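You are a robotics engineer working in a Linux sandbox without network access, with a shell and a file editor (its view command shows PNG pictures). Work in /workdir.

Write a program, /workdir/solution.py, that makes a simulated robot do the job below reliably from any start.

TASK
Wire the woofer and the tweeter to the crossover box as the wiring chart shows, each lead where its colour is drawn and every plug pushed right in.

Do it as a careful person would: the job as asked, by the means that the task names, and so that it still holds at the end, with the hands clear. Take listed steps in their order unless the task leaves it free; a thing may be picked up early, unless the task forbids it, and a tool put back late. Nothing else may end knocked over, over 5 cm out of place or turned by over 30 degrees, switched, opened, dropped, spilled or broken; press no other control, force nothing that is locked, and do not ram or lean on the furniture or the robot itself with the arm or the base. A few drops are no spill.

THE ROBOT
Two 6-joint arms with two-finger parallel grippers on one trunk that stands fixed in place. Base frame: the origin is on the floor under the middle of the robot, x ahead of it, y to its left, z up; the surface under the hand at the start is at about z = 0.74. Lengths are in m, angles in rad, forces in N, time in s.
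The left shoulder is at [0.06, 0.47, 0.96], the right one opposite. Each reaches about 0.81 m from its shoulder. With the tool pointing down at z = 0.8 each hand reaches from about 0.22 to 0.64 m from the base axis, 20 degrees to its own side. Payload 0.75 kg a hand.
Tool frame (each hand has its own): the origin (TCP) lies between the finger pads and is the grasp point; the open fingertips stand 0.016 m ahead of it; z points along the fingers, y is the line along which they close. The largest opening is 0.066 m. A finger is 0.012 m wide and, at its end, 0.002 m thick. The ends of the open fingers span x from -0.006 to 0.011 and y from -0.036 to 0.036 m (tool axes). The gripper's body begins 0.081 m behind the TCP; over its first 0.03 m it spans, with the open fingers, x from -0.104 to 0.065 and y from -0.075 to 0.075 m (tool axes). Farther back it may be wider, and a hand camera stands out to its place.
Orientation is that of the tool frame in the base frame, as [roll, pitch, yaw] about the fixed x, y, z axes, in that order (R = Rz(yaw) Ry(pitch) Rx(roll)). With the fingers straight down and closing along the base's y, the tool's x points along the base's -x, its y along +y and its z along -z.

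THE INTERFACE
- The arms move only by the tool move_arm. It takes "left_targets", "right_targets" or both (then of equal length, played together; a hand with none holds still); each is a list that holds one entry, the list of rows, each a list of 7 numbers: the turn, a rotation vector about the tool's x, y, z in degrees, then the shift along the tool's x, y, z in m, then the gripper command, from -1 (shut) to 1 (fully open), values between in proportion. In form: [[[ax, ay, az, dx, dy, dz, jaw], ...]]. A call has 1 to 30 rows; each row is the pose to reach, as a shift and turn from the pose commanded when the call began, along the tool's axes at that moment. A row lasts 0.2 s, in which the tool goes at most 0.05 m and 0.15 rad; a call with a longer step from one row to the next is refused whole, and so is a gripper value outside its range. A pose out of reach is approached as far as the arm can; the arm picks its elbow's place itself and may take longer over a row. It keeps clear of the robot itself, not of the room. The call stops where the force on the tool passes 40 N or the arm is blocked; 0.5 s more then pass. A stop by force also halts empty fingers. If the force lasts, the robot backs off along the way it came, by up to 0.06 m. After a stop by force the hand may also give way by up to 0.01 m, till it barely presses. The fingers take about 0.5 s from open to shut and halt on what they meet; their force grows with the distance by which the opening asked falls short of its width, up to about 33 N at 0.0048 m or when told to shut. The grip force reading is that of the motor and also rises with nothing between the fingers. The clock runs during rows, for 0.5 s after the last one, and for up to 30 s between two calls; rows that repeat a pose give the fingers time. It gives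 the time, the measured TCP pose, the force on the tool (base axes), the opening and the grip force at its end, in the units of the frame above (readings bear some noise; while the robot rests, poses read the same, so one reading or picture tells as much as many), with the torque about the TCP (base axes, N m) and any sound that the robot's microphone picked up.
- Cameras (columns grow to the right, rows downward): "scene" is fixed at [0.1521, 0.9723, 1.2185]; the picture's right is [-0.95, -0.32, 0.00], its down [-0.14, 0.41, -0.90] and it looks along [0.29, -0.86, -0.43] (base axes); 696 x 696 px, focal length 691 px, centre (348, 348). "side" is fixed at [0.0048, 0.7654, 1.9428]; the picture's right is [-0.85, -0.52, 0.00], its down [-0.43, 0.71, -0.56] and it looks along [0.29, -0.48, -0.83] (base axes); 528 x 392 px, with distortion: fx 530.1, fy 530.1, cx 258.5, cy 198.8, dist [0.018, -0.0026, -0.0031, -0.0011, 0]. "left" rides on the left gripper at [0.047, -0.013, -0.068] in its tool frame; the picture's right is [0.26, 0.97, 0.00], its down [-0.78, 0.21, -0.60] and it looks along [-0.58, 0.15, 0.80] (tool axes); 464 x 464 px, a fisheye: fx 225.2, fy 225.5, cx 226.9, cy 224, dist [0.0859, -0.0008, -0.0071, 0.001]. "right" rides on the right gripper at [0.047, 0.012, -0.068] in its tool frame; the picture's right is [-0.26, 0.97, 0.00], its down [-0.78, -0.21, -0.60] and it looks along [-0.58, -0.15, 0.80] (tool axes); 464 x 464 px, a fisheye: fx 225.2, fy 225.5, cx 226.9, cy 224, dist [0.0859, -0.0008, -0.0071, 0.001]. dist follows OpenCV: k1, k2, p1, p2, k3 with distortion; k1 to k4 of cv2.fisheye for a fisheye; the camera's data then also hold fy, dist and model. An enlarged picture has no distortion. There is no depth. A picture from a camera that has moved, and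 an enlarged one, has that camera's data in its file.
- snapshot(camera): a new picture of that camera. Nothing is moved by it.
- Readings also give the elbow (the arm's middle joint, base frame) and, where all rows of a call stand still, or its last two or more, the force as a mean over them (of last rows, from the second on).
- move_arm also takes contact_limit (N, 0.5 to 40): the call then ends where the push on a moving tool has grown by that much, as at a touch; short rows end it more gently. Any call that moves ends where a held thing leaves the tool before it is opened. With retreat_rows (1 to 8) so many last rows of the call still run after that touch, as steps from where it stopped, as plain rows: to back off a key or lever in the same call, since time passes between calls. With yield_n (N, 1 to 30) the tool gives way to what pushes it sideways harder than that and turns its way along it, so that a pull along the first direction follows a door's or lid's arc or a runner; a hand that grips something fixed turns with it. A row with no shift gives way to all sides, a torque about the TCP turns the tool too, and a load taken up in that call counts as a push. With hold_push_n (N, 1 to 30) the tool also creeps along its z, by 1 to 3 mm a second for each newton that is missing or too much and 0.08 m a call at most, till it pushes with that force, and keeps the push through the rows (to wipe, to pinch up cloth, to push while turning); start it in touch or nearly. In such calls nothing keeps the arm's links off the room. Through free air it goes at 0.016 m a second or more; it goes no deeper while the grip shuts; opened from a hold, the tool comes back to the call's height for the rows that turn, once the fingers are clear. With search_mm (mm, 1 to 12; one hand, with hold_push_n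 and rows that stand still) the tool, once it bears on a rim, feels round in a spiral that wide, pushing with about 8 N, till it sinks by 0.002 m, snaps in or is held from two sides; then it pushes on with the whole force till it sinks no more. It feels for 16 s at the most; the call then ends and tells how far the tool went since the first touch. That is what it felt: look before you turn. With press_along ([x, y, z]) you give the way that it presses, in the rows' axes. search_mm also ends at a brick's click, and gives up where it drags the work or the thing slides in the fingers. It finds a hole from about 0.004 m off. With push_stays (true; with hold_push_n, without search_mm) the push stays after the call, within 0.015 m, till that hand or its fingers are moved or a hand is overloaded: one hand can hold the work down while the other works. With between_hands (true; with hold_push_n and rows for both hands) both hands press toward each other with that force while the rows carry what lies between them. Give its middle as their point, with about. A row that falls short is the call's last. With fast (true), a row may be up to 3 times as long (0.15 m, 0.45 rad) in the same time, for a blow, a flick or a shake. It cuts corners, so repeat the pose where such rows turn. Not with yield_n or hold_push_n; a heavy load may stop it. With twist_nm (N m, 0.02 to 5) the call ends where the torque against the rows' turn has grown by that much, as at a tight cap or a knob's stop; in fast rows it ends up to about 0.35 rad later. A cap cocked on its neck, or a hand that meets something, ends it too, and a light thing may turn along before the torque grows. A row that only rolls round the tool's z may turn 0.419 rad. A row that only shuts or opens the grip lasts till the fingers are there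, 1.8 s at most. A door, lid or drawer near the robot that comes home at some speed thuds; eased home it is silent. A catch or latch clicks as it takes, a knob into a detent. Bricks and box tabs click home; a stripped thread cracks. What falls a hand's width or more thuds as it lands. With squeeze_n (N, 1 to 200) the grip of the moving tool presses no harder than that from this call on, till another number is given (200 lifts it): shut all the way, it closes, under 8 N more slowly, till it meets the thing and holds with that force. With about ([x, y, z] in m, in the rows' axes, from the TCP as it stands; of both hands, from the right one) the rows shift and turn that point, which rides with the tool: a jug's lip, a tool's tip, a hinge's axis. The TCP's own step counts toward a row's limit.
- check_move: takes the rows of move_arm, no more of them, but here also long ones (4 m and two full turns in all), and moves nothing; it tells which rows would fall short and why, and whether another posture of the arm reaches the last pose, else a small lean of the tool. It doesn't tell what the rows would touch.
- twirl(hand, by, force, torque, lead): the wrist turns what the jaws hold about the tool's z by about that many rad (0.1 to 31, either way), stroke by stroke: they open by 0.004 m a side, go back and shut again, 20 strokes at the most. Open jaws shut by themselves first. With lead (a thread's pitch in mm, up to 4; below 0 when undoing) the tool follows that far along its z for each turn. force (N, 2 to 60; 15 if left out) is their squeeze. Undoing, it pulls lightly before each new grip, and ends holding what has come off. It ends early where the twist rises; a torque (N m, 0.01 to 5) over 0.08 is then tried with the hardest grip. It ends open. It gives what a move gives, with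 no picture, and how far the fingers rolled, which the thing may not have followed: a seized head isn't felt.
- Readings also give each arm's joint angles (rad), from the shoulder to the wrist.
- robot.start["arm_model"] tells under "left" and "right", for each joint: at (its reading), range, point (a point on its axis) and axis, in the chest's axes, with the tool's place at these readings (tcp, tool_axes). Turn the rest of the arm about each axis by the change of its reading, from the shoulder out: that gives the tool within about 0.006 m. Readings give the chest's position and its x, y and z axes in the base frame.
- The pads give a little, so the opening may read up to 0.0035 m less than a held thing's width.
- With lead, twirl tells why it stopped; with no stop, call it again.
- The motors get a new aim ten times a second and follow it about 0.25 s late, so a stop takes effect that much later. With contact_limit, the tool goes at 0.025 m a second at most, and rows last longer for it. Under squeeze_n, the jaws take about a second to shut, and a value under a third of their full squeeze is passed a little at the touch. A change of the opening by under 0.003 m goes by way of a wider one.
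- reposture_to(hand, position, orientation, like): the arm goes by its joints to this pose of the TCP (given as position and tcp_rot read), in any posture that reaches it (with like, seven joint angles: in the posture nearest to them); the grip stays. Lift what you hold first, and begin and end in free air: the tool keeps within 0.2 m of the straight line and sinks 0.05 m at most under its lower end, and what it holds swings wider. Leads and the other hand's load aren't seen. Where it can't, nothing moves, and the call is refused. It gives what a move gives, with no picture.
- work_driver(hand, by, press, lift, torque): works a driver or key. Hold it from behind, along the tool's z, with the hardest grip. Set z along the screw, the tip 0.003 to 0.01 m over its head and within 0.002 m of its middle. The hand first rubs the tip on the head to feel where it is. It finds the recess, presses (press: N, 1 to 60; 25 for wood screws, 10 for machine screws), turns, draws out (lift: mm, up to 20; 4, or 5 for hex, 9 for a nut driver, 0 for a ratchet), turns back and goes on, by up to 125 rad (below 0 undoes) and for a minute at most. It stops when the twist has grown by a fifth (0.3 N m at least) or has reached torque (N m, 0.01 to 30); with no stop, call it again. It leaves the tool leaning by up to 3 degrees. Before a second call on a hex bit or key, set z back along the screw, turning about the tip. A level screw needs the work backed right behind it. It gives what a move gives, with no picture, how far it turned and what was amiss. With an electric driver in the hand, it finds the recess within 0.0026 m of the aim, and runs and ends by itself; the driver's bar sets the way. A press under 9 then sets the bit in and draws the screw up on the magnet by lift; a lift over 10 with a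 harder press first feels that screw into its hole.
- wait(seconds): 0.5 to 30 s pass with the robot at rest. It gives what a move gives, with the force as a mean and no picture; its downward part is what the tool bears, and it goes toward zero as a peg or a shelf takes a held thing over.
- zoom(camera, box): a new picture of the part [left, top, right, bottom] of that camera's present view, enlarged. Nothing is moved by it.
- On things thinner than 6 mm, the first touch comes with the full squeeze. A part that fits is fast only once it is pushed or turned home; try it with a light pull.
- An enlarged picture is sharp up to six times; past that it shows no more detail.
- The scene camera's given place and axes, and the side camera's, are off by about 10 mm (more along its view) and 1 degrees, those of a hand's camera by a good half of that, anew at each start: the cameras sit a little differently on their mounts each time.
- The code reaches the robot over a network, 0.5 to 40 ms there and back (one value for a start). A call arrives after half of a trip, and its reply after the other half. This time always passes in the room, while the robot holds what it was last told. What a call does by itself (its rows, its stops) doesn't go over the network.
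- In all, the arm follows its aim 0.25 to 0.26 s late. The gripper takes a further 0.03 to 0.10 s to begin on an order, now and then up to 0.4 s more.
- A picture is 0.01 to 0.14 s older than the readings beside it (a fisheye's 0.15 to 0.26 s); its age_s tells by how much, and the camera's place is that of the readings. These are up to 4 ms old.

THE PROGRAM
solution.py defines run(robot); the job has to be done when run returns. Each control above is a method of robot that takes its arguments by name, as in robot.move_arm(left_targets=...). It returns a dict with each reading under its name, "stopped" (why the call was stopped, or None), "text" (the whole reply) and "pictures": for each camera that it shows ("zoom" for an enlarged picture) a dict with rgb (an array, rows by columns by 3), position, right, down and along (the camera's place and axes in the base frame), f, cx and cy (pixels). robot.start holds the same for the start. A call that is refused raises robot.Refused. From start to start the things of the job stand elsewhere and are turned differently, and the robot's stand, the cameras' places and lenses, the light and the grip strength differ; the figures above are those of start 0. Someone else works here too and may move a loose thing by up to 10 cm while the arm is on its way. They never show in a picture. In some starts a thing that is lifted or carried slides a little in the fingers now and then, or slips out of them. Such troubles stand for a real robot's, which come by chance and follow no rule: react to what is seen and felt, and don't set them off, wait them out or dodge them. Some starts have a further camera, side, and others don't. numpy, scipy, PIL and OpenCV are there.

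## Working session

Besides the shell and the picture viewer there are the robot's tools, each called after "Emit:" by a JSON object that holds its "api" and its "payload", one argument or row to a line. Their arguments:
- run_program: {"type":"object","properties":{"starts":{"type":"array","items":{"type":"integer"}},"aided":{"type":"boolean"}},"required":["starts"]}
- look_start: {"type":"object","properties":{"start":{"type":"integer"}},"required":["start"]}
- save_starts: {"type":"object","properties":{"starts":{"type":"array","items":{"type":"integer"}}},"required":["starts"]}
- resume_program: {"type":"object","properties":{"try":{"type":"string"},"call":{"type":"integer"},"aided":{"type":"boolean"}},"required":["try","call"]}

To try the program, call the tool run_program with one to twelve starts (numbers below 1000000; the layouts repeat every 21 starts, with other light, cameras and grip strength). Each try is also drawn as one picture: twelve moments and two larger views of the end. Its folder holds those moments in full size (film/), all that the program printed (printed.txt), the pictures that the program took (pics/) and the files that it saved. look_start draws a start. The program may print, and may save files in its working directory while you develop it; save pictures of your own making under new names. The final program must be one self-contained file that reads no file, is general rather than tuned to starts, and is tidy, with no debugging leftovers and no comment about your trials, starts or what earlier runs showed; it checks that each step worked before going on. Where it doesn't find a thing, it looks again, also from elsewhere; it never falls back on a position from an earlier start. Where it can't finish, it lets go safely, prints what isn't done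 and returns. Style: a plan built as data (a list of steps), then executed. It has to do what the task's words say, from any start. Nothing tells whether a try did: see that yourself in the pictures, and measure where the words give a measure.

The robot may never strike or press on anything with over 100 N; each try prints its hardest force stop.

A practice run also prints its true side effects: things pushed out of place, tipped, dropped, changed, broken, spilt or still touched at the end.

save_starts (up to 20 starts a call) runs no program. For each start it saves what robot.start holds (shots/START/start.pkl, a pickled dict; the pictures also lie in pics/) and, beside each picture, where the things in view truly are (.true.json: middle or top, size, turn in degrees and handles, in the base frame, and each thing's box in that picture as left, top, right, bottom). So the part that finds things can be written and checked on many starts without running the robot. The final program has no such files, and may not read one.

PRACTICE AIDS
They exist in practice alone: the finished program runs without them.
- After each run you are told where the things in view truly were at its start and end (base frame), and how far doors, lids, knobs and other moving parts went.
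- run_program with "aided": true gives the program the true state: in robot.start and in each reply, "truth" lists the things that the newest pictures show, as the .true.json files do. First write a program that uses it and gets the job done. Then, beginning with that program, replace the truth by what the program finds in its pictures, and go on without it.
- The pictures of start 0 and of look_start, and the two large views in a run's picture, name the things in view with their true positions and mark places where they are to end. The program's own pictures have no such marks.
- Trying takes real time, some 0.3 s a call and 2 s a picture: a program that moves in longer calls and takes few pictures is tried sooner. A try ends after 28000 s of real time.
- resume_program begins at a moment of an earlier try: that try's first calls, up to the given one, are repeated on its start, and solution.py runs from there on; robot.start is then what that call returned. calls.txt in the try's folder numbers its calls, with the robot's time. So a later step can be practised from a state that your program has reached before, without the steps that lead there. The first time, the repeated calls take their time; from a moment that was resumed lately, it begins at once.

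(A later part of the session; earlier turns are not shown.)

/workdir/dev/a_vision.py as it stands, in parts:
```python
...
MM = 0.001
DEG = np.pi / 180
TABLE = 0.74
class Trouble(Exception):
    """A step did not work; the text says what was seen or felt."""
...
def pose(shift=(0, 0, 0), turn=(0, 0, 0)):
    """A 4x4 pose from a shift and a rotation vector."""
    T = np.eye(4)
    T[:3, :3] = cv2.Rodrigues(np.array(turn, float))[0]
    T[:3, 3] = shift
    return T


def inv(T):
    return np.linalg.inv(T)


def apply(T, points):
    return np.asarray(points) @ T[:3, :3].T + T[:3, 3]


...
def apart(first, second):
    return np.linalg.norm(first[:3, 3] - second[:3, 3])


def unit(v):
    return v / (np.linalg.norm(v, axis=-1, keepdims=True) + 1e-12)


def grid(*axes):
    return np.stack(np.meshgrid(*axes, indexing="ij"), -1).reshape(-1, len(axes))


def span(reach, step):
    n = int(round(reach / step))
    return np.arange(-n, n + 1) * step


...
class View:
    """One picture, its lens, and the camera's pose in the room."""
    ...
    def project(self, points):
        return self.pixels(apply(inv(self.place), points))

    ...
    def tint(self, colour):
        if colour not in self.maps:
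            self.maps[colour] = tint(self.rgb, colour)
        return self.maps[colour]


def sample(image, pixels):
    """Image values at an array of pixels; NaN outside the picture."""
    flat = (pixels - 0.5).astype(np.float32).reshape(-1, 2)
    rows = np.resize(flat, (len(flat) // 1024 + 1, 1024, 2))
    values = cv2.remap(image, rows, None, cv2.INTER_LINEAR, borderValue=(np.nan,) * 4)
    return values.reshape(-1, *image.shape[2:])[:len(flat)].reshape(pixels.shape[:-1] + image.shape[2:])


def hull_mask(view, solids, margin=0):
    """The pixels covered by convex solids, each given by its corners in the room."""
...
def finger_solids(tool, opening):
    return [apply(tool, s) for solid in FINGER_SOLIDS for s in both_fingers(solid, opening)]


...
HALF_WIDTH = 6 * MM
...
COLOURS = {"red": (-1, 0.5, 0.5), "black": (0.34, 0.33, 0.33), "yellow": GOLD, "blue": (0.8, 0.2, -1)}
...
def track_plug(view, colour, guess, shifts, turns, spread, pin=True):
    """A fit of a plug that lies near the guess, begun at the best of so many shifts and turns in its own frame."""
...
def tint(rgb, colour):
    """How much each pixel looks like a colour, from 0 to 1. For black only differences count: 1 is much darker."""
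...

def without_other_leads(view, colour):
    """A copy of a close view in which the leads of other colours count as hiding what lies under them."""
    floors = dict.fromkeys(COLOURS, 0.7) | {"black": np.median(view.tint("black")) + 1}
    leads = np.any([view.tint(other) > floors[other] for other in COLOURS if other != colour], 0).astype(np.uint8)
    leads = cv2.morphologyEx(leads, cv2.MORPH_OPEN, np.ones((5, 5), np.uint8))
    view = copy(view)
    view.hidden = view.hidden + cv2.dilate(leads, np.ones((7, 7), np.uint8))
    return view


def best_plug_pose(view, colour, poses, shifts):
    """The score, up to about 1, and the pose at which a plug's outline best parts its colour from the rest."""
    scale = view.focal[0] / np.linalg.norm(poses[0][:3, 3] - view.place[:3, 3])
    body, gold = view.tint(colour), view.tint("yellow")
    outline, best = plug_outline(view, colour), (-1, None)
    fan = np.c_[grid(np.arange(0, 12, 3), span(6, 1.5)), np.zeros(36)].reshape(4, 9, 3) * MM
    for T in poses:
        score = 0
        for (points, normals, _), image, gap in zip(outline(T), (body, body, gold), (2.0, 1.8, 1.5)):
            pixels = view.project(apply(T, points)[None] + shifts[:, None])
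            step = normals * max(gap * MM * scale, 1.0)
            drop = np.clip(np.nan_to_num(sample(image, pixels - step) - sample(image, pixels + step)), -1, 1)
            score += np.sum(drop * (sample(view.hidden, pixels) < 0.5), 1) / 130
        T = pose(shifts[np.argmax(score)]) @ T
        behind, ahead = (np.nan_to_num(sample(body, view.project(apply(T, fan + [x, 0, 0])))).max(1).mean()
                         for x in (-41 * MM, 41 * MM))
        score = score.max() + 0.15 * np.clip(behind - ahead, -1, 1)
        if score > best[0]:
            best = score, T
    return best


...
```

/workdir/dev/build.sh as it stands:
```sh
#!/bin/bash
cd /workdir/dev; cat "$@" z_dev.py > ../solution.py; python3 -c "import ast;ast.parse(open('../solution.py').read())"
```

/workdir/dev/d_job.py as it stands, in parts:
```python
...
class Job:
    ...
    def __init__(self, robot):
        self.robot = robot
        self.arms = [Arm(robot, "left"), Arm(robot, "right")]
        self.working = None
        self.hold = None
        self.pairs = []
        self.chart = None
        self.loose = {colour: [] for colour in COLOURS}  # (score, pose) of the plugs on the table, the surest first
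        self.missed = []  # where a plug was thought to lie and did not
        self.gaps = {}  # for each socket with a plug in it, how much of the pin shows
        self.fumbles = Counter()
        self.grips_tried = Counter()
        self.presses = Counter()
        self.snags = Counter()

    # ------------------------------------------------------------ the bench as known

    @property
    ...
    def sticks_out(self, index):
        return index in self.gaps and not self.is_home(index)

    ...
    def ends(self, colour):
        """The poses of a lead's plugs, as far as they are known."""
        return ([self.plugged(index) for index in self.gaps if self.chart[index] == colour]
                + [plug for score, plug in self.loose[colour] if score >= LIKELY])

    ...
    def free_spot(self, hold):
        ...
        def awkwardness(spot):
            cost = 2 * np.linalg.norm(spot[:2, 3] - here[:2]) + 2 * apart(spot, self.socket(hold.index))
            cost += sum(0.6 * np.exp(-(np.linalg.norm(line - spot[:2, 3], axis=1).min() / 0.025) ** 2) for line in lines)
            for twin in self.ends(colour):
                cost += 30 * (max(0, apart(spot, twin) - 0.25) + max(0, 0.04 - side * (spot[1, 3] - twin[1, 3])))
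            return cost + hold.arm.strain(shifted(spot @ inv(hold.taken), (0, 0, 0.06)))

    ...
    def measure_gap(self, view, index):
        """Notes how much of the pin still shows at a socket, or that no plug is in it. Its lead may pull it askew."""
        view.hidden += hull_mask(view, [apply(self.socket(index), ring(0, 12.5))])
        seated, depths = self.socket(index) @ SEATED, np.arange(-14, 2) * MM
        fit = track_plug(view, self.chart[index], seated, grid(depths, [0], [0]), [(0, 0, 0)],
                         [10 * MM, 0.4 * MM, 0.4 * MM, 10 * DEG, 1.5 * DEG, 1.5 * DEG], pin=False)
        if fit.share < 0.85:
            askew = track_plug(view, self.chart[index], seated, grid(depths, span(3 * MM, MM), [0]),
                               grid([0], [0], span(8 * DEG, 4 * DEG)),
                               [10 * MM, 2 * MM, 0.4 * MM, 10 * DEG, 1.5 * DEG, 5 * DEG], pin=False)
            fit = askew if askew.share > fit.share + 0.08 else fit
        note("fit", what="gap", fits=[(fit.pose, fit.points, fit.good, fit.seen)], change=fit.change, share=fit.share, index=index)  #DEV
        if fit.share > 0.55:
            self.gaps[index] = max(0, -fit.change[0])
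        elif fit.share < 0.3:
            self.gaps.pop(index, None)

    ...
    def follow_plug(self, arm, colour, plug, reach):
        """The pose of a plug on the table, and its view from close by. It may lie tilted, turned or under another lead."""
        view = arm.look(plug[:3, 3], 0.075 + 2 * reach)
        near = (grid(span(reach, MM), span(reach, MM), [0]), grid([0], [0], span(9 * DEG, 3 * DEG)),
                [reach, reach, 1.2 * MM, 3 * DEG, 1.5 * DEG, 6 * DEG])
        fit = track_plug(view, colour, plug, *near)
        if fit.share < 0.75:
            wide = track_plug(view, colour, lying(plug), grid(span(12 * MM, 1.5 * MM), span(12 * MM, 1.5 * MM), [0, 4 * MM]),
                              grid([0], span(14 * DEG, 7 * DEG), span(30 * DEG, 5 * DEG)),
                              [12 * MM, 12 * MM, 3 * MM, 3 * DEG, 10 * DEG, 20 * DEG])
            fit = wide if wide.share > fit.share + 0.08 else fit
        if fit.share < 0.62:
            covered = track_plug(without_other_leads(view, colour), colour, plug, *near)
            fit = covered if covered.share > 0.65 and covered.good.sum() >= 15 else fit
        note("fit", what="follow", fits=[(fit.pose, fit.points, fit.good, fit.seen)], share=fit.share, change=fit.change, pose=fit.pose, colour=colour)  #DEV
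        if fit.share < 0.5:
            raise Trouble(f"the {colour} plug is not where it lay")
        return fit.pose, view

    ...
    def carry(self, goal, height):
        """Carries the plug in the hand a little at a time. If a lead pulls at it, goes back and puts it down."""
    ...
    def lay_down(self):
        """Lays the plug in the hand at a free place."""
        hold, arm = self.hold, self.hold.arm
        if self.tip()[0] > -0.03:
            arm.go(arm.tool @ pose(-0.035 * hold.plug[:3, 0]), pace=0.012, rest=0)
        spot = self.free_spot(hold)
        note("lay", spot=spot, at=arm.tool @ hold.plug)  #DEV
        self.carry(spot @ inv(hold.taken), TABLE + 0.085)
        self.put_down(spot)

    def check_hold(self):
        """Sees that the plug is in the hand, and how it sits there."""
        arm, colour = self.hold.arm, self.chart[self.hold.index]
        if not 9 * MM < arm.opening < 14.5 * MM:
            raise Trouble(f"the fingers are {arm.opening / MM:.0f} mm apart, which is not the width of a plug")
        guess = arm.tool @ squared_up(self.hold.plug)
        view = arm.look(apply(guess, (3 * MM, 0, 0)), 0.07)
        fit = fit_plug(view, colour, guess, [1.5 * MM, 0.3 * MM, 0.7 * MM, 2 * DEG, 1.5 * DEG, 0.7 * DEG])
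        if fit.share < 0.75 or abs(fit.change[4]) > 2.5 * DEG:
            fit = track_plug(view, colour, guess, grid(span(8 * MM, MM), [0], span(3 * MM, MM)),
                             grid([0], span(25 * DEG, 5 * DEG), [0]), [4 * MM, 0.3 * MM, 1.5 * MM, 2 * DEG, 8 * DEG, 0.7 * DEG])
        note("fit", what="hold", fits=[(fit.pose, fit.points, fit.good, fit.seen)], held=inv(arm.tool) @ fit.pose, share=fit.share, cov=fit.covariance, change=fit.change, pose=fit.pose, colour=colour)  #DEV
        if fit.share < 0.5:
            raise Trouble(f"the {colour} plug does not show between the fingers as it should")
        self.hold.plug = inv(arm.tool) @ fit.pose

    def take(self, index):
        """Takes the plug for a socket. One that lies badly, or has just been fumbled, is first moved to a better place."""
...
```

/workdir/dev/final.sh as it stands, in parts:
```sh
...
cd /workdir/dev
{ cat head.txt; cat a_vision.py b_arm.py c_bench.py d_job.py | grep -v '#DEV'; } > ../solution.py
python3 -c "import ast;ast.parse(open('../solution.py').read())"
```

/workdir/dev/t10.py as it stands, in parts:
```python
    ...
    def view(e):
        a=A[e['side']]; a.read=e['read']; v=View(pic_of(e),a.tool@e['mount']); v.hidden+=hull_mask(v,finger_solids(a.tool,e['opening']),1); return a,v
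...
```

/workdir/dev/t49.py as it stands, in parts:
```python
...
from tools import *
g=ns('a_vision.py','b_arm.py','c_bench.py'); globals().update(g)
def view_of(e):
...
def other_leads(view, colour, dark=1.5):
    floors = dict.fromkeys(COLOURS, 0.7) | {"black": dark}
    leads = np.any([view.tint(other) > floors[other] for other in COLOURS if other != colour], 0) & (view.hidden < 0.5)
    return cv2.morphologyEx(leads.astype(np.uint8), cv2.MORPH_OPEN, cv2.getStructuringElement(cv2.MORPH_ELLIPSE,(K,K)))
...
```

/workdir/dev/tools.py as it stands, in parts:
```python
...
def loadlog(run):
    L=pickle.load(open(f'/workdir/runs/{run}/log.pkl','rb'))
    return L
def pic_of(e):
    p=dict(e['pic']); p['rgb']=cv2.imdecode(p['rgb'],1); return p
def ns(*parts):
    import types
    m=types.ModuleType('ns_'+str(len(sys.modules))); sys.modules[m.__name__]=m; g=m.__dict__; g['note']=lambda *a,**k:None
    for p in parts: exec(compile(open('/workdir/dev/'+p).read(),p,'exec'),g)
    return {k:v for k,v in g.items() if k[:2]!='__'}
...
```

View /workdir/tmp/m.jpg

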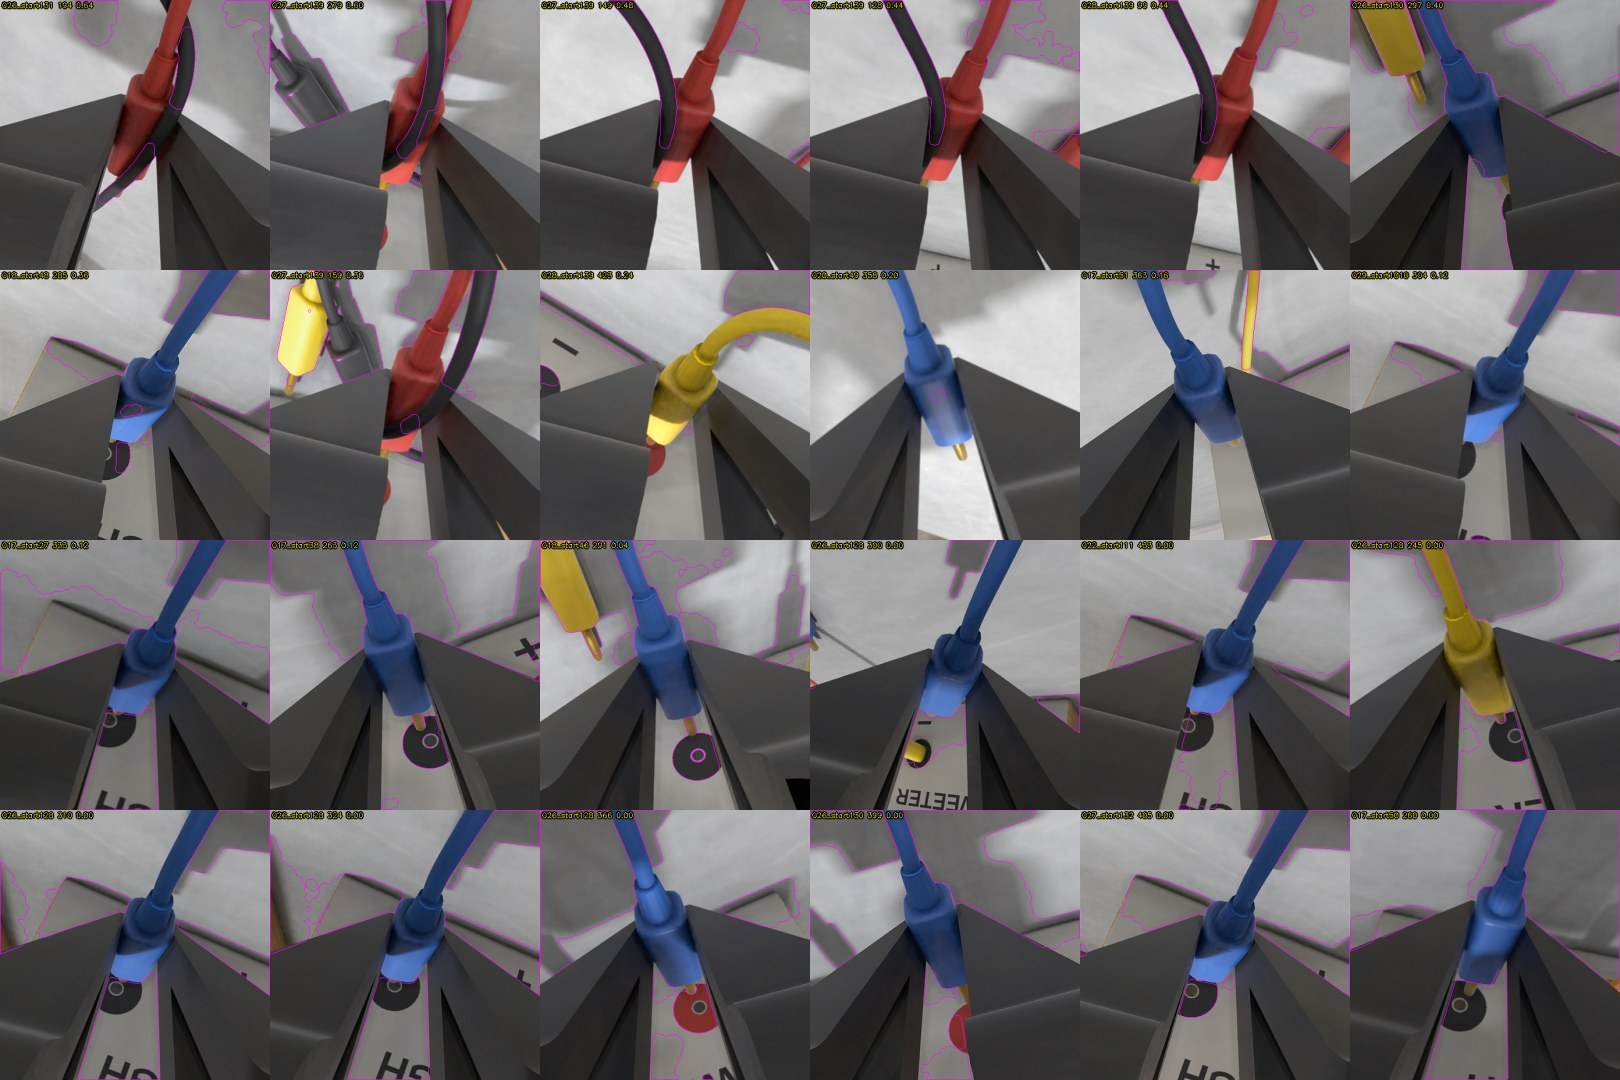

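```bash
cd /workdir/dev; python3 - <<'E'
s=open('a_vision.py').read()
old=s[s.index('def without_other_leads('):s.index('def best_plug_pose(')]
new='''def other_leads(view, colour):
    """The pixels of a close view that show a lead of another colour, or a shadow as dark as the black one."""
    leads = np.any([view.tint(other) > (1.8 if other == "black" else 0.7) for other in COLOURS if other != colour], 0)
    thick = cv2.getStructuringElement(cv2.MORPH_ELLIPSE, (13, 13))
    return cv2.morphologyEx((leads & (view.hidden < 0.5)).astype(np.float32), cv2.MORPH_OPEN, thick)


def covered_share(view, colour, plug):
    """Along how much of a plug's barrel another lead lies on it."""
    top = apply(plug, grid(span(12 * MM, MM), span(4 * MM, MM), [HALF_WIDTH])).reshape(25, -1, 3)
    return np.mean(np.any(sample(other_leads(view, colour), view.project(top)) > 0.5, 1))


'''
s=s.replace(old,new)
open('a_vision.py','w').write(s)
s=open('d_job.py').read()
s=s.replace('''            covered = track_plug(without_other_leads(view, colour), colour, plug, *near)
''','''            between_leads = copy(view)
            between_leads.hidden = view.hidden + cv2.dilate(other_leads(view, colour), np.ones((7, 7), np.uint8))
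            covered = track_plug(between_leads, colour, plug, *near)
''')
s=s.replace('''        self.hold.plug = inv(arm.tool) @ fit.pose

''','''        if unit(fit.pose[:3, 3] - view.place[:3, 3]) @ fit.pose[:3, 0] > np.cos(18 * DEG):
            raise Trouble(f"the {colour} plug sits too steeply in the fingers")
        self.hold.plug = inv(arm.tool) @ fit.pose
        if self.crossings[self.hold.index] < 3 and covered_share(view, colour, fit.pose) > 0.33:
            self.crossings[self.hold.index] += 1
            self.fumbles[self.hold.index] = 0
            raise Trouble(f"another lead has got between the fingers with the {colour} plug")

''')
s=s.replace('''        self.snags = Counter()
''','''        self.snags = Counter()
        self.crossings = Counter()
        self.laid = []  # where plugs have been laid down
''')
s=s.replace('''        elif fit.share < 0.3:
            self.gaps.pop(index, None)''','''        elif fit.share < 0.3 or self.sticks_out(index):
            self.gaps.pop(index, None)''')
s=s.replace('''            for twin in self.ends(colour):
                cost += 30''','''            cost += sum(0.3 * np.exp(-(apart(spot, tried) / 0.04) ** 2) for tried in self.laid)
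            for twin in self.ends(colour):
                cost += 30''')
s=s.replace('''        self.carry(spot @ inv(hold.taken), TABLE + 0.085)
''','''        self.laid.append(spot)
        self.carry(spot @ inv(hold.taken), TABLE + 0.085)
''')
open('d_job.py','w').write(s)
E
cat > t50.py <<'E'
"""other leads: on held plugs, and in follow fits"""
from tools import *
g=ns('a_vision.py','b_arm.py','c_bench.py'); globals().update(g)
from copy import copy
def view_of(e):
    v=View(pic_of(e),e['tool']@e['mount']); v.hidden+=hull_mask(v,finger_solids(e['tool'],e['opening']),1); return v
rows=[]
for run in sorted(sum((glob.glob('/workdir/runs/'+p+'_*') for p in sys.argv[1:]),[])):
    name=os.path.basename(run); L=loadlog(name)
    for e in L:
        if e['kind']=='look': look=e
        if e['kind']=='hold': plug=e['at']; reach=8*MM
        if e['kind']=='fit' and e['what']=='hold':
            rows.append((round(float(covered_share(view_of(look),e['colour'],e['fits'][0][0])),2),name,e['call'],e['colour']))
        if e['kind']=='fit' and e['what']=='follow':
            if e['share']<0.62:
                v=view_of(look); v.hidden=v.hidden+cv2.dilate(other_leads(v,e['colour']),np.ones((7,7),np.uint8))
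                f=track_plug(v,e['colour'],plug,grid(span(reach, MM), span(reach, MM), [0]),grid([0], [0], span(9 * DEG, 3 * DEG)), [reach, reach, 1.2 * MM, 3 * DEG, 1.5 * DEG, 6 * DEG])
                print(name,e['call'],e['colour'],f"{e['share']:.2f} -> {f.share:.2f} {f.good.sum()}",(f.change[:3]*1000).round(1))
                if f.share>0.65: e['pose']=f.pose
            plug=e['pose']; reach=4*MM
print(sorted(rows)[::-1][:26])
E
python3 t50.py 018 020 026 027 028 029
```

```text
018_start55 212 black 0.50 -> 0.62 36 [2.3 1.4 0.8]
018_start55 227 black 0.61 -> 0.67 36 [-0.7 -0.8  0.7]
028_start139 352 yellow 0.35 -> 0.00 0 [0. 0. 0.]
028_start141 446 blue 0.52 -> 1.00 18 [ 1.3 -0.1 -0.1]
028_start141 449 blue 0.38 -> 1.00 12 [-0.   0.4 -0. ]
028_start141 461 blue 0.53 -> 1.00 11 [ 0.2 -0.3  0. ]
028_start141 464 blue 0.34 -> 1.00 9 [-0.  -0.3 -0.4]
028_start141 476 blue 0.48 -> 0.75 12 [ 2.9 -0.2  0.1]
028_start141 488 blue 0.59 -> 1.00 24 [ 1.4 -0.3  0.1]
028_start141 491 blue 0.40 -> 1.00 9 [-0.2 -0.1 -0. ]
028_start141 513 blue 0.53 -> 1.00 18 [-0.1 -0.6 -0.1]
028_start141 516 blue 0.26 -> 1.00 15 [ 0.  -0.2  0. ]
028_start141 528 blue 0.61 -> 0.92 24 [ 0.  -1.1  0. ]
028_start141 531 blue 0.43 -> 1.00 21 [0.6 0.5 0.1]
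028_start141 543 blue 0.48 -> 1.00 16 [ 0.5 -0.3 -0. ]
029_start1002 241 black 0.53 -> 0.68 53 [ 2.9  0.2 -0.1]
029_start1002 258 black 0.33 -> 0.17 17 [-9.6  3.3 -0.4]
029_start1021 424 yellow 0.35 -> 0.69 20 [-2.8 -5.  -0.4]
029_start1021 435 yellow 0.57 -> 0.55 26 [-0.8 -6.  -0.1]
[(1.0, '029_start1010', 345, 'blue'), (1.0, '029_start1010', 335, 'blue'), (1.0, '028_start204', 541, 'blue'), (1.0, '028_start204', 528, 'blue'), (1.0, '028_start204', 518, 'blue'), (1.0, '020_start104', 173, 'red'), (0.84, '029_start1002', 201, 'red'), (0.84, '020_start49', 278, 'yellow'), (0.76, '029_start1002', 480, 'blue'), (0.76, '029_start1002', 191, 'red'), (0.76, '018_start49', 276, 'yellow'), (0.72, '026_start133', 271, 'yellow'), (0.64, '026_start131', 194, 'red'), (0.6, '027_start139', 279, 'red'), (0.48, '027_start139', 149, 'red'), (0.44, '028_start139', 99, 'red'), (0.44, '027_start139', 128, 'red'), (0.36, '027_start139', 159, 'red'), (0.36, '018_start48', 285, 'blue'), (0.2, '026_start130', 297, 'blue'), (0.12, '029_start1010', 304, 'blue'), (0.0, '029_start1021', 606, 'black'), (0.0, '029_start1021', 599, 'black'), (0.0, '029_start1021', 555, 'blue'), (0.0, '029_start1021', 546, 'blue'), (0.0, '029_start1021', 512, 'yellow')]
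```

```bash
cd /workdir/dev; sed -i 's/covered.good.sum() >= 15/covered.good.sum() >= 9/' d_job.py; mkdir -p old/030; cp a_vision.py b_arm.py c_bench.py d_job.py old/030/
./build.sh a_vision.py b_arm.py c_bench.py d_job.py
```

```text
(no output)
```

Emit:
{"api": "run_program", "payload": {
  "starts": [225,246,233,254,223,244,217,238,215,230,222,267],
  "aided": true
}}

```text
start 225: the program ran to its end; ended at 616 s after 457 calls; force stops 0; side effects: none; picture: runs/030_start225/film.png
truly, at the start (base frame, m): red test lead middle [0.314, 0.176, 0.743]; red plug middle [0.406, 0.244, 0.746], turned -74.0 degrees; red plug middle [0.429, 0.168, 0.746], turned -74.0 degrees; black test lead middle [0.292, -0.039, 0.744]; black plug middle [0.38, 0.038, 0.746], turned -68.0 degrees; black plug middle [0.405, -0.039, 0.746], turned -70.0 degrees; yellow test lead middle [0.328, -0.123, 0.743]; yellow plug middle [0.442, -0.11, 0.746], turned -104.0 degrees; yellow plug middle [0.423, -0.188, 0.746], turned -104.0 degrees; blue test lead middle [0.332, -0.408, 0.743]; blue plug middle [0.427, -0.344, 0.746], turned -76.0 degrees; blue plug middle [0.446, -0.421, 0.746], turned -76.0 degrees; tweeter test box middle [0.582, -0.321, 0.784], turned -95.0 degrees; woofer test box middle [0.58, 0.182, 0.784], turned -90.0 degrees; crossover box middle [0.588, -0.054, 0.782], turned -87.0 degrees
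truly, at the end (base frame, m): red test lead middle [0.396, 0.117, 0.761]; red plug middle [0.494, 0.208, 0.78], turned -90.0 degrees; red plug middle [0.498, 0.032, 0.78], turned -87.0 degrees; black test lead middle [0.4, 0.065, 0.755]; black plug middle [0.494, 0.156, 0.78], turned -90.0 degrees; black plug middle [0.5, -0.02, 0.78], turned -87.0 degrees; yellow test lead middle [0.417, -0.203, 0.762]; yellow plug middle [0.504, -0.096, 0.78], turned -87.0 degrees; yellow plug middle [0.494, -0.339, 0.78], turned -96.0 degrees; blue test lead middle [0.399, -0.214, 0.76]; blue plug middle [0.507, -0.148, 0.78], turned -87.0 degrees; blue plug middle [0.499, -0.287, 0.78], turned -95.0 degrees; new diaphragm middle [0.385, 0.555, 0.748], turned -98.0 degrees; thumb nut middle [0.36, -0.635, 0.747], turned -90.0 degrees; grey coil middle [0.44, -0.625, 0.749], turned -65.0 degrees; reject tray middle [0.525, 0.535, 0.752], turned -90.0 degrees
the blue plug in tweeter +: the blue plug does not show between the fingers as it should
All eight plugs are right in.

start 246: the program ran to its end; ended at 915 s after 611 calls; force stops 0; side effects: none; picture: runs/030_start246/film.png
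truly, at the start (base frame, m): red test lead middle [0.314, 0.176, 0.743]; red plug middle [0.406, 0.245, 0.746], turned -74.0 degrees; red plug middle [0.429, 0.168, 0.746], turned -74.0 degrees; black test lead middle [0.292, -0.039, 0.744]; black plug middle [0.38, 0.038, 0.746], turned -68.0 degrees; black plug middle [0.405, -0.039, 0.746], turned -70.0 degrees; yellow test lead middle [0.328, -0.123, 0.743]; yellow plug middle [0.443, -0.11, 0.746], turned -104.0 degrees; yellow plug middle [0.423, -0.188, 0.746], turned -104.0 degrees; blue test lead middle [0.332, -0.408, 0.743]; blue plug middle [0.427, -0.343, 0.746], turned -76.0 degrees; blue plug middle [0.446, -0.421, 0.746], turned -76.0 degrees; woofer test box middle [0.58, 0.182, 0.784], turned -90.0 degrees; crossover box middle [0.588, -0.054, 0.782], turned -87.0 degrees; tweeter test box middle [0.582, -0.321, 0.784], turned -95.0 degrees
truly, at the end (base frame, m): red test lead middle [0.415, 0.077, 0.781]; red plug middle [0.48, 0.185, 0.78], turned -82.0 degrees; red plug middle [0.499, 0.035, 0.78], turned -87.0 degrees; black test lead middle [0.412, 0.094, 0.784]; black plug middle [0.488, 0.134, 0.78], turned -82.0 degrees; black plug middle [0.501, -0.016, 0.78], turned -88.0 degrees; yellow test lead middle [0.415, -0.205, 0.779]; yellow plug middle [0.504, -0.092, 0.78], turned -87.0 degrees; yellow plug middle [0.494, -0.339, 0.78], turned -95.0 degrees; blue test lead middle [0.399, -0.211, 0.762]; blue plug middle [0.507, -0.144, 0.78], turned -87.0 degrees; blue plug middle [0.499, -0.287, 0.78], turned -95.0 degrees; new diaphragm middle [0.385, 0.555, 0.748], turned -98.0 degrees; thumb nut middle [0.36, -0.635, 0.747], turned -90.0 degrees; grey coil middle [0.44, -0.625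, 0.749], turned -65.0 degrees; reject tray middle [0.525, 0.535, 0.752], turned -90.0 degrees
the red plug in woofer +: another lead has got between the fingers with the red plug
the black plug in LOW -: another lead has got between the fingers with the black plug
letting go: a lead pulls at the black plug
the black plug in LOW -: the black plug is not where it lay
the blue plug in tweeter +: another lead has got between the fingers with the blue plug
the blue plug in tweeter +: the fingers are 8 mm apart, which is not the width of a plug
All eight plugs are right in.

start 233: the program ran to its end; ended at 581 s after 412 calls; force stops 0; side effects: none; picture: runs/030_start233/film.png
truly, at the start (base frame, m): red test lead middle [0.401, 0.452, 0.743]; red plug middle [0.506, 0.498, 0.746], turned -87.0 degrees; red plug middle [0.511, 0.418, 0.746], turned -87.0 degrees; black test lead middle [0.336, 0.23, 0.743]; black plug middle [0.451, 0.234, 0.746], turned -109.0 degrees; black plug middle [0.425, 0.158, 0.746], turned -109.0 degrees; yellow test lead middle [0.355, 0.094, 0.743]; yellow plug middle [0.47, 0.098, 0.746], turned -109.0 degrees; yellow plug middle [0.444, 0.022, 0.746], turned -109.0 degrees; blue test lead middle [0.379, -0.035, 0.743]; blue plug middle [0.49, -0.061, 0.746], turned -124.0 degrees; blue plug middle [0.446, -0.128, 0.746], turned -124.0 degrees; tweeter test box middle [0.644, -0.12, 0.784], turned -94.0 degrees; woofer test box middle [0.637, 0.381, 0.784], turned -93.0 degrees; crossover box middle [0.65, 0.135, 0.782], turned -90.0 degrees
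truly, at the end (base frame, m): red test lead middle [0.459, 0.317, 0.761]; red plug middle [0.552, 0.411, 0.78], turned -93.0 degrees; red plug middle [0.564, 0.225, 0.78], turned -90.0 degrees; black test lead middle [0.459, 0.267, 0.759]; black plug middle [0.55, 0.36, 0.78], turned -93.0 degrees; black plug middle [0.564, 0.173, 0.78], turned -90.0 degrees; yellow test lead middle [0.469, -0.021, 0.763]; yellow plug middle [0.564, 0.097, 0.78], turned -90.0 degrees; yellow plug middle [0.557, -0.141, 0.78], turned -94.0 degrees; blue test lead middle [0.459, -0.017, 0.757]; blue plug middle [0.565, 0.045, 0.78], turned -90.0 degrees; blue plug middle [0.56, -0.089, 0.78], turned -94.0 degrees; thumb nut middle [0.41, -0.435, 0.747], turned -90.0 degrees; thumb nut middle [0.44, -0.51, 0.747], turned -90.0 degrees; grey coil middle [0.49, -0.425, 0.749], turned -65.0 degrees; thumb nut middle [0.51, -0.51, 0.747], turned -90.0 degrees
All eight plugs are right in.

start 254: the program ran to its end; ended at 600 s after 423 calls; force stops 0; side effects: none; picture: runs/030_start254/film.png
truly, at the start (base frame, m): red test lead middle [0.401, 0.452, 0.743]; red plug middle [0.506, 0.498, 0.746], turned -87.0 degrees; red plug middle [0.511, 0.418, 0.746], turned -87.0 degrees; black test lead middle [0.336, 0.23, 0.743]; black plug middle [0.451, 0.234, 0.746], turned -109.0 degrees; black plug middle [0.425, 0.158, 0.746], turned -109.0 degrees; yellow test lead middle [0.355, 0.094, 0.743]; yellow plug middle [0.47, 0.098, 0.746], turned -109.0 degrees; yellow plug middle [0.444, 0.022, 0.746], turned -109.0 degrees; blue test lead middle [0.379, -0.035, 0.743]; blue plug middle [0.49, -0.061, 0.746], turned -124.0 degrees; blue plug middle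 [0.446, -0.128, 0.746], turned -124.0 degrees; tweeter test box middle [0.644, -0.12, 0.784], turned -94.0 degrees; crossover box middle [0.65, 0.135, 0.782], turned -90.0 degrees; woofer test box middle [0.637, 0.381, 0.784], turned -93.0 degrees
truly, at the end (base frame, m): red test lead middle [0.459, 0.317, 0.761]; red plug middle [0.552, 0.411, 0.78], turned -93.0 degrees; red plug middle [0.564, 0.225, 0.78], turned -90.0 degrees; black test lead middle [0.459, 0.267, 0.758]; black plug middle [0.55, 0.36, 0.78], turned -93.0 degrees; black plug middle [0.564, 0.173, 0.78], turned -90.0 degrees; yellow test lead middle [0.469, -0.019, 0.763]; yellow plug middle [0.564, 0.097, 0.78], turned -90.0 degrees; yellow plug middle [0.557, -0.14, 0.78], turned -94.0 degrees; blue test lead middle [0.459, -0.018, 0.757]; blue plug middle [0.564, 0.045, 0.78], turned -90.0 degrees; blue plug middle [0.56, -0.088, 0.78], turned -94.0 degrees; thumb nut middle [0.41, -0.435, 0.747], turned -90.0 degrees; thumb nut middle [0.44, -0.51, 0.747], turned -90.0 degrees; grey coil middle [0.49, -0.425, 0.749], turned -65.0 degrees; thumb nut middle [0.51, -0.51, 0.747], turned -90.0 degrees
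All eight plugs are right in.

start 223: the program ran to its end; ended at 786 s after 542 calls; force stops 0; side effects: none; picture: runs/030_start223/film.png
truly, at the start (base frame, m): red test lead middle [0.283, 0.229, 0.743]; red plug middle [0.377, 0.295, 0.746], turned -75.0 degrees; red plug middle [0.397, 0.218, 0.746], turned -75.0 degrees; black test lead middle [0.324, 0.026, 0.744]; black plug middle [0.397, 0.115, 0.746], turned -58.0 degrees; black plug middle [0.431, 0.056, 0.746], turned -55.0 degrees; yellow test lead middle [0.341, -0.081, 0.744]; yellow plug middle [0.435, -0.023, 0.746], turned -82.0 degrees; yellow plug middle [0.458, -0.098, 0.746], turned -78.0 degrees; blue test lead middle [0.255, -0.135, 0.742]; blue plug middle [0.357, -0.08, 0.746], turned -78.0 degrees; blue plug middle [0.367, -0.158, 0.746], turned -82.0 degrees; tweeter test box middle [0.575, -0.218, 0.784], turned -90.0 degrees; crossover box middle [0.588, 0.024, 0.782], turned -87.0 degrees; woofer test box middle [0.59, 0.289, 0.784], turned -83.0 degrees
truly, at the end (base frame, m): red test lead middle [0.402, 0.198, 0.758]; red plug middle [0.501, 0.304, 0.78], turned -83.0 degrees; red plug middle [0.497, 0.109, 0.78], turned -87.0 degrees; black test lead middle [0.408, 0.149, 0.757]; black plug middle [0.508, 0.252, 0.78], turned -82.0 degrees; black plug middle [0.5, 0.057, 0.78], turned -87.0 degrees; yellow test lead middle [0.407, -0.129, 0.759]; yellow plug middle [0.505, -0.019, 0.78], turned -87.0 degrees; yellow plug middle [0.489, -0.245, 0.78], turned -90.0 degrees; blue test lead middle [0.394, -0.13, 0.76]; blue plug middle [0.508, -0.071, 0.78], turned -87.0 degrees; blue plug middle [0.489, -0.193, 0.78], turned -90.0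 degrees; thumb nut middle [0.36, -0.535, 0.747], turned -90.0 degrees; grey coil middle [0.44, -0.525, 0.749], turned -65.0 degrees; thumb nut middle [0.39, -0.61, 0.747], turned -90.0 degrees; thumb nut middle [0.46, -0.61, 0.747], turned -90.0 degrees
the black plug in LOW -: the black plug sits too steeply in the fingers
the black plug in LOW -: the black plug does not show between the fingers as it should
the black plug in LOW -: the fingers are 15 mm apart, which is not the width of a plug
All eight plugs are right in.

start 244: the program ran to its end; ended at 679 s after 497 calls; force stops 0; side effects: none; picture: runs/030_start244/film.png
truly, at the start (base frame, m): red test lead middle [0.283, 0.229, 0.743]; red plug middle [0.377, 0.295, 0.746], turned -75.0 degrees; red plug middle [0.397, 0.218, 0.746], turned -75.0 degrees; black test lead middle [0.324, 0.027, 0.744]; black plug middle [0.397, 0.115, 0.746], turned -58.0 degrees; black plug middle [0.431, 0.056, 0.746], turned -55.0 degrees; yellow test lead middle [0.341, -0.081, 0.744]; yellow plug middle [0.435, -0.023, 0.746], turned -82.0 degrees; yellow plug middle [0.458, -0.098, 0.746], turned -78.0 degrees; blue test lead middle [0.255, -0.135, 0.742]; blue plug middle [0.357, -0.08, 0.746], turned -78.0 degrees; blue plug middle [0.367, -0.158, 0.746], turned -82.0 degrees; tweeter test box middle [0.575, -0.218, 0.784], turned -90.0 degrees; woofer test box middle [0.59, 0.289, 0.784], turned -83.0 degrees; crossover box middle [0.588, 0.024, 0.782], turned -87.0 degrees
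truly, at the end (base frame, m): red test lead middle [0.402, 0.202, 0.759]; red plug middle [0.501, 0.304, 0.78], turned -82.0 degrees; red plug middle [0.498, 0.109, 0.78], turned -86.0 degrees; black test lead middle [0.409, 0.15, 0.756]; black plug middle [0.508, 0.252, 0.78], turned -82.0 degrees; black plug middle [0.501, 0.057, 0.78], turned -86.0 degrees; yellow test lead middle [0.405, -0.13, 0.761]; yellow plug middle [0.506, -0.019, 0.78], turned -86.0 degrees; yellow plug middle [0.489, -0.245, 0.78], turned -90.0 degrees; blue test lead middle [0.395, -0.129, 0.76]; blue plug middle [0.51, -0.071, 0.78], turned -87.0 degrees; blue plug middle [0.489, -0.193, 0.78], turned -90.0 degrees; thumb nut middle [0.36, -0.535, 0.747], turned -90.0 degrees; grey coil middle [0.44, -0.525, 0.749], turned -65.0 degrees; thumb nut middle [0.39, -0.61, 0.747], turned -90.0 degrees; thumb nut middle [0.46, -0.61, 0.747], turned -90.0 degrees
the red plug in LOW +: the fingers do not get round the red plug
the red plug in LOW +: the fingers do not get round the red plug
the black plug in LOW -: the fingers do not get round the black plug
All eight plugs are right in.

start 217: the program ran to its end; ended at 610 s after 453 calls; force stops 0; side effects: none; picture: runs/030_start217/film.png
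truly, at the start (base frame, m): red test lead middle [0.333, 0.431, 0.743]; red plug middle [0.448, 0.436, 0.746], turned -108.0 degrees; red plug middle [0.424, 0.36, 0.746], turned -108.0 degrees; black test lead middle [0.308, 0.213, 0.743]; black plug middle [0.423, 0.218, 0.746], turned -108.0 degrees; black plug middle [0.398, 0.142, 0.746], turned -108.0 degrees; yellow test lead middle [0.295, 0.07, 0.743]; yellow plug middle [0.409, 0.082, 0.746], turned -105.0 degrees; yellow plug middle [0.389, 0.005, 0.746], turned -104.0 degrees; blue test lead middle [0.295, -0.148, 0.743]; blue plug middle [0.41, -0.139, 0.746], turned -106.0 degrees; blue plug middle [0.388, -0.216, 0.746], turned -106.0 degrees; tweeter test box middle [0.587, -0.155, 0.784], turned -99.0 degrees; crossover box middle [0.6, 0.085, 0.782], turned -90.0 degrees; woofer test box middle [0.588, 0.325, 0.784], turned -98.0 degrees
truly, at the end (base frame, m): red test lead middle [0.412, 0.269, 0.761]; red plug middle [0.506, 0.362, 0.78], turned -97.0 degrees; red plug middle [0.514, 0.175, 0.78], turned -90.0 degrees; black test lead middle [0.41, 0.219, 0.758]; black plug middle [0.499, 0.31, 0.78], turned -97.0 degrees; black plug middle [0.514, 0.123, 0.78], turned -90.0 degrees; yellow test lead middle [0.412, -0.049, 0.757]; yellow plug middle [0.514, 0.047, 0.78], turned -90.0 degrees; yellow plug middle [0.498, -0.167, 0.78], turned -99.0 degrees; blue test lead middle [0.427, -0.072, 0.78]; blue plug middle [0.514, -0.005, 0.78], turned -90.0 degrees; blue plug middle [0.506, -0.116, 0.78], turned -98.0 degrees; thumb nut middle [0.36, -0.485, 0.747], turned -90.0 degrees; grey coil middle [0.44, -0.475, 0.749], turned -65.0 degrees; thumb nut middle [0.39, -0.56, 0.747],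 turned -90.0 degrees; thumb nut middle [0.46, -0.56, 0.747], turned -90.0 degrees
the yellow plug in tweeter -: another lead has got between the fingers with the yellow plug
the yellow plug in tweeter -: the fingers do not get round the yellow plug
All eight plugs are right in.

start 238: the program ran to its end; ended at 625 s after 467 calls; force stops 0; side effects: none; picture: runs/030_start238/film.png
truly, at the start (base frame, m): red test lead middle [0.333, 0.431, 0.743]; red plug middle [0.448, 0.436, 0.746], turned -108.0 degrees; red plug middle [0.424, 0.36, 0.746], turned -108.0 degrees; black test lead middle [0.308, 0.213, 0.743]; black plug middle [0.423, 0.218, 0.746], turned -108.0 degrees; black plug middle [0.398, 0.142, 0.746], turned -108.0 degrees; yellow test lead middle [0.295, 0.07, 0.743]; yellow plug middle [0.409, 0.082, 0.746], turned -105.0 degrees; yellow plug middle [0.389, 0.005, 0.746], turned -104.0 degrees; blue test lead middle [0.295, -0.148, 0.743]; blue plug middle [0.41, -0.139, 0.746], turned -106.0 degrees; blue plug middle [0.388, -0.216, 0.746], turned -106.0 degrees; woofer test box middle [0.588, 0.325, 0.784], turned -98.0 degrees; tweeter test box middle [0.587, -0.155, 0.784], turned -99.0 degrees; crossover box middle [0.6, 0.085, 0.782], turned -90.0 degrees
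truly, at the end (base frame, m): red test lead middle [0.412, 0.269, 0.761]; red plug middle [0.506, 0.362, 0.78], turned -98.0 degrees; red plug middle [0.514, 0.175, 0.78], turned -90.0 degrees; black test lead middle [0.41, 0.219, 0.758]; black plug middle [0.5, 0.31, 0.78], turned -97.0 degrees; black plug middle [0.514, 0.123, 0.78], turned -90.0 degrees; yellow test lead middle [0.411, -0.054, 0.758]; yellow plug middle [0.515, 0.047, 0.78], turned -90.0 degrees; yellow plug middle [0.498, -0.166, 0.78], turned -100.0 degrees; blue test lead middle [0.418, -0.076, 0.776]; blue plug middle [0.514, -0.005, 0.78], turned -90.0 degrees; blue plug middle [0.507, -0.115, 0.78], turned -99.0 degrees; thumb nut middle [0.36, -0.485, 0.747], turned -90.0 degrees; grey coil middle [0.44, -0.475, 0.749], turned -65.0 degrees; thumb nut middle [0.39, -0.56, 0.747], turned -90.0 degrees; thumb nut middle [0.46, -0.56, 0.747], turned -90.0 degrees
the yellow plug in tweeter -: another lead has got between the fingers with the yellow plug
the yellow plug in tweeter -: the yellow plug is not where it lay
All eight plugs are right in.

start 215: the program ran to its end; ended at 577 s after 433 calls; force stops 0; side effects: none; picture: runs/030_start215/film.png
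truly, at the start (base frame, m): red test lead middle [0.257, 0.288, 0.743]; red plug middle [0.372, 0.287, 0.746], turned -111.0 degrees; red plug middle [0.344, 0.212, 0.746], turned -111.0 degrees; black test lead middle [0.244, 0.102, 0.743]; black plug middle [0.357, 0.125, 0.746], turned -99.0 degrees; black plug middle [0.344, 0.046, 0.746], turned -99.0 degrees; yellow test lead middle [0.273, -0.093, 0.743]; yellow plug middle [0.377, -0.043, 0.746], turned -85.0 degrees; yellow plug middle [0.384, -0.122, 0.746], turned -85.0 degrees; blue test lead middle [0.316, -0.339, 0.743]; blue plug middle [0.385, -0.247, 0.746], turned -57.0 degrees; blue plug middle [0.428, -0.314, 0.746], turned -57.0 degrees; woofer test box middle [0.537, 0.224, 0.784], turned -96.0 degrees; crossover box middle [0.534, -0.026, 0.782], turned -97.0 degrees; tweeter test box middle [0.55, -0.265, 0.784], turned -90.0 degrees
truly, at the end (base frame, m): red test lead middle [0.358, 0.173, 0.759]; red plug middle [0.455, 0.259, 0.78], turned -96.0 degrees; red plug middle [0.459, 0.075, 0.78], turned -97.0 degrees; black test lead middle [0.353, 0.123, 0.76]; black plug middle [0.449, 0.207, 0.78], turned -96.0 degrees; black plug middle [0.453, 0.023, 0.78], turned -97.0 degrees; yellow test lead middle [0.365, -0.172, 0.763]; yellow plug middle [0.444, -0.053, 0.78], turned -97.0 degrees; yellow plug middle [0.464, -0.291, 0.78], turned -90.0 degrees; blue test lead middle [0.348, -0.171, 0.76]; blue plug middle [0.437, -0.104, 0.78], turned -97.0 degrees; blue plug middle [0.464, -0.239, 0.78], turned -90.0 degrees; thumb nut middle [0.31, -0.585, 0.747], turned -90.0 degrees; grey coil middle [0.39, -0.575, 0.749], turned -65.0 degrees; new diaphragm middle [0.335, 0.605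, 0.748], turned -98.0 degrees; cream coil middle [0.485, -0.555, 0.753], turned -105.0 degrees
All eight plugs are right in.

start 230: the program ran to its end; ended at 547 s after 402 calls; force stops 0; side effects: none; picture: runs/030_start230/film.png
truly, at the start (base frame, m): red test lead middle [0.282, 0.198, 0.743]; red plug middle [0.37, 0.272, 0.746], turned -70.0 degrees; red plug middle [0.397, 0.197, 0.746], turned -70.0 degrees; black test lead middle [0.255, 0.024, 0.744]; black plug middle [0.355, 0.081, 0.746], turned -77.0 degrees; black plug middle [0.368, 0.004, 0.746], turned -84.0 degrees; yellow test lead middle [0.251, -0.078, 0.743]; yellow plug middle [0.364, -0.074, 0.746], turned -111.0 degrees; yellow plug middle [0.34, -0.154, 0.746], turned -110.0 degrees; blue test lead middle [0.28, -0.221, 0.743]; blue plug middle [0.392, -0.195, 0.746], turned -97.0 degrees; blue plug middle [0.381, -0.275, 0.746], turned -97.0 degrees; crossover box middle [0.537, -0.022, 0.782], turned -88.0 degrees; woofer test box middle [0.541, 0.237, 0.784], turned -88.0 degrees; tweeter test box middle [0.528, -0.282, 0.784], turned -94.0 degrees
truly, at the end (base frame, m): red test lead middle [0.355, 0.163, 0.758]; red plug middle [0.455, 0.26, 0.78], turned -88.0 degrees; red plug middle [0.448, 0.065, 0.78], turned -88.0 degrees; black test lead middle [0.356, 0.112, 0.759]; black plug middle [0.456, 0.208, 0.78], turned -88.0 degrees; black plug middle [0.45, 0.013, 0.78], turned -88.0 degrees; yellow test lead middle [0.352, -0.178, 0.769]; yellow plug middle [0.453, -0.063, 0.78], turned -87.0 degrees; yellow plug middle [0.44, -0.301, 0.78], turned -94.0 degrees; blue test lead middle [0.348, -0.176, 0.761]; blue plug middle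 [0.455, -0.115, 0.78], turned -88.0 degrees; blue plug middle [0.444, -0.25, 0.78], turned -94.0 degrees; thumb nut middle [0.31, -0.585, 0.747], turned -90.0 degrees; grey coil middle [0.39, -0.575, 0.749], turned -65.0 degrees; new diaphragm middle [0.335, 0.605, 0.748], turned -98.0 degrees; cream coil middle [0.485, -0.555, 0.753], turned -105.0 degrees
All eight plugs are right in.

start 222: the program ran to its end; ended at 586 s after 441 calls; force stops 0; side effects: none; picture: runs/030_start222/film.png
truly, at the start (base frame, m): red test lead middle [0.257, 0.286, 0.743]; red plug middle [0.371, 0.278, 0.746], turned -114.0 degrees; red plug middle [0.338, 0.205, 0.746], turned -114.0 degrees; black test lead middle [0.246, 0.054, 0.744]; black plug middle [0.343, 0.114, 0.746], turned -78.0 degrees; black plug middle [0.359, 0.037, 0.746], turned -79.0 degrees; yellow test lead middle [0.256, -0.032, 0.744]; yellow plug middle [0.367, -0.051, 0.746], turned -117.0 degrees; yellow plug middle [0.332, -0.12, 0.746], turned -121.0 degrees; blue test lead middle [0.287, -0.18, 0.743]; blue plug middle [0.401, -0.194, 0.746], turned -117.0 degrees; blue plug middle [0.364, -0.265, 0.746], turned -117.0 degrees; woofer test box middle [0.523, 0.225, 0.784], turned -93.0 degrees; tweeter test box middle [0.547, -0.264, 0.784], turned -90.0 degrees; crossover box middle [0.534, -0.027, 0.782], turned -93.0 degrees
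truly, at the end (base frame, m): red test lead middle [0.347, 0.163, 0.762]; red plug middle [0.438, 0.255, 0.78], turned -92.0 degrees; red plug middle [0.453, 0.067, 0.78], turned -93.0 degrees; black test lead middle [0.387, 0.064, 0.776]; black plug middle [0.436, 0.202, 0.78], turned -91.0 degrees; black plug middle [0.45, 0.015, 0.78], turned -93.0 degrees; yellow test lead middle [0.375, -0.152, 0.786]; yellow plug middle [0.446, -0.06, 0.78], turned -94.0 degrees; yellow plug middle [0.461, -0.29, 0.78], turned -91.0 degrees; blue test lead middle [0.349, -0.18, 0.757]; blue plug middle [0.443, -0.113, 0.78], turned -93.0 degrees; blue plug middle [0.461, -0.238, 0.78], turned -90.0 degrees; thumb nut middle [0.31, -0.585, 0.747], turned -90.0 degrees; grey coil middle [0.39, -0.575, 0.749], turned -65.0 degrees; new diaphragm middle [0.335, 0.605, 0.748], turned -98.0 degrees; cream coil middle [0.485, -0.555, 0.753], turned -105.0 degrees
the red plug in LOW +: another lead has got between the fingers with the red plug
All eight plugs are right in.

start 267: the program ran to its end; ended at 945 s after 645 calls; force stops 3, the hardest at 40 N; side effects: none; picture: runs/030_start267/film.png
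truly, at the start (base frame, m): red test lead middle [0.314, 0.176, 0.743]; red plug middle [0.406, 0.245, 0.746], turned -74.0 degrees; red plug middle [0.429, 0.168, 0.746], turned -74.0 degrees; black test lead middle [0.292, -0.039, 0.744]; black plug middle [0.38, 0.038, 0.746], turned -68.0 degrees; black plug middle [0.405, -0.039, 0.746], turned -70.0 degrees; yellow test lead middle [0.328, -0.123, 0.743]; yellow plug middle [0.443, -0.11, 0.746], turned -104.0 degrees; yellow plug middle [0.423, -0.188, 0.746], turned -104.0 degrees; blue test lead middle [0.332, -0.408, 0.743]; blue plug middle [0.427, -0.343, 0.746], turned -76.0 degrees; blue plug middle [0.446, -0.421, 0.746], turned -76.0 degrees; woofer test box middle [0.58, 0.182, 0.784], turned -90.0 degrees; crossover box middle [0.588, -0.054, 0.782], turned -87.0 degrees; tweeter test box middle [0.582, -0.321, 0.784], turned -95.0 degrees
truly, at the end (base frame, m): red test lead middle [0.404, 0.128, 0.76]; red plug middle [0.494, 0.208, 0.78], turned -90.0 degrees; red plug middle [0.505, 0.027, 0.78], turned -87.0 degrees; black test lead middle [0.425, 0.063, 0.755]; black plug middle [0.493, 0.156, 0.78], turned -90.0 degrees; black plug middle [0.507, -0.025, 0.78], turned -88.0 degrees; yellow test lead middle [0.417, -0.209, 0.776]; yellow plug middle [0.51, -0.101, 0.78], turned -88.0 degrees; yellow plug middle [0.494, -0.339, 0.78], turned -95.0 degrees; blue test lead middle [0.402, -0.214, 0.761]; blue plug middle [0.512, -0.153, 0.78], turned -88.0 degrees; blue plug middle [0.499, -0.287, 0.78], turned -95.0 degrees; new diaphragm middle [0.385, 0.555, 0.748], turned -98.0 degrees; thumb nut middle [0.36, -0.635, 0.747], turned -90.0 degrees; grey coil middle [0.44, -0.625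, 0.749], turned -65.0 degrees; reject tray middle [0.525, 0.535, 0.752], turned -90.0 degrees
the red plug in woofer +: another lead has got between the fingers with the red plug
the blue plug in tweeter +: another lead has got between the fingers with the blue plug
the blue plug in tweeter +: the blue plug is not where it lay
the red plug in LOW +: the left arm stopped in row 4 (left hand): the force on the tool passed its limit at 40 N (the readings are from after the stop); the commanded pose is now the measured one
the red plug in LOW +: the left arm stopped in row 4 (left hand): the force on the tool passed its limit at 40 N (the readings are from after the stop); the commanded pose is now the measured one
the red plug in LOW +: the left arm stopped in row 1 (left hand): the force on the tool passed its limit at 40 N (the readings are from after the stop); the commanded pose is now the measured one
All eight plugs are right in.
```

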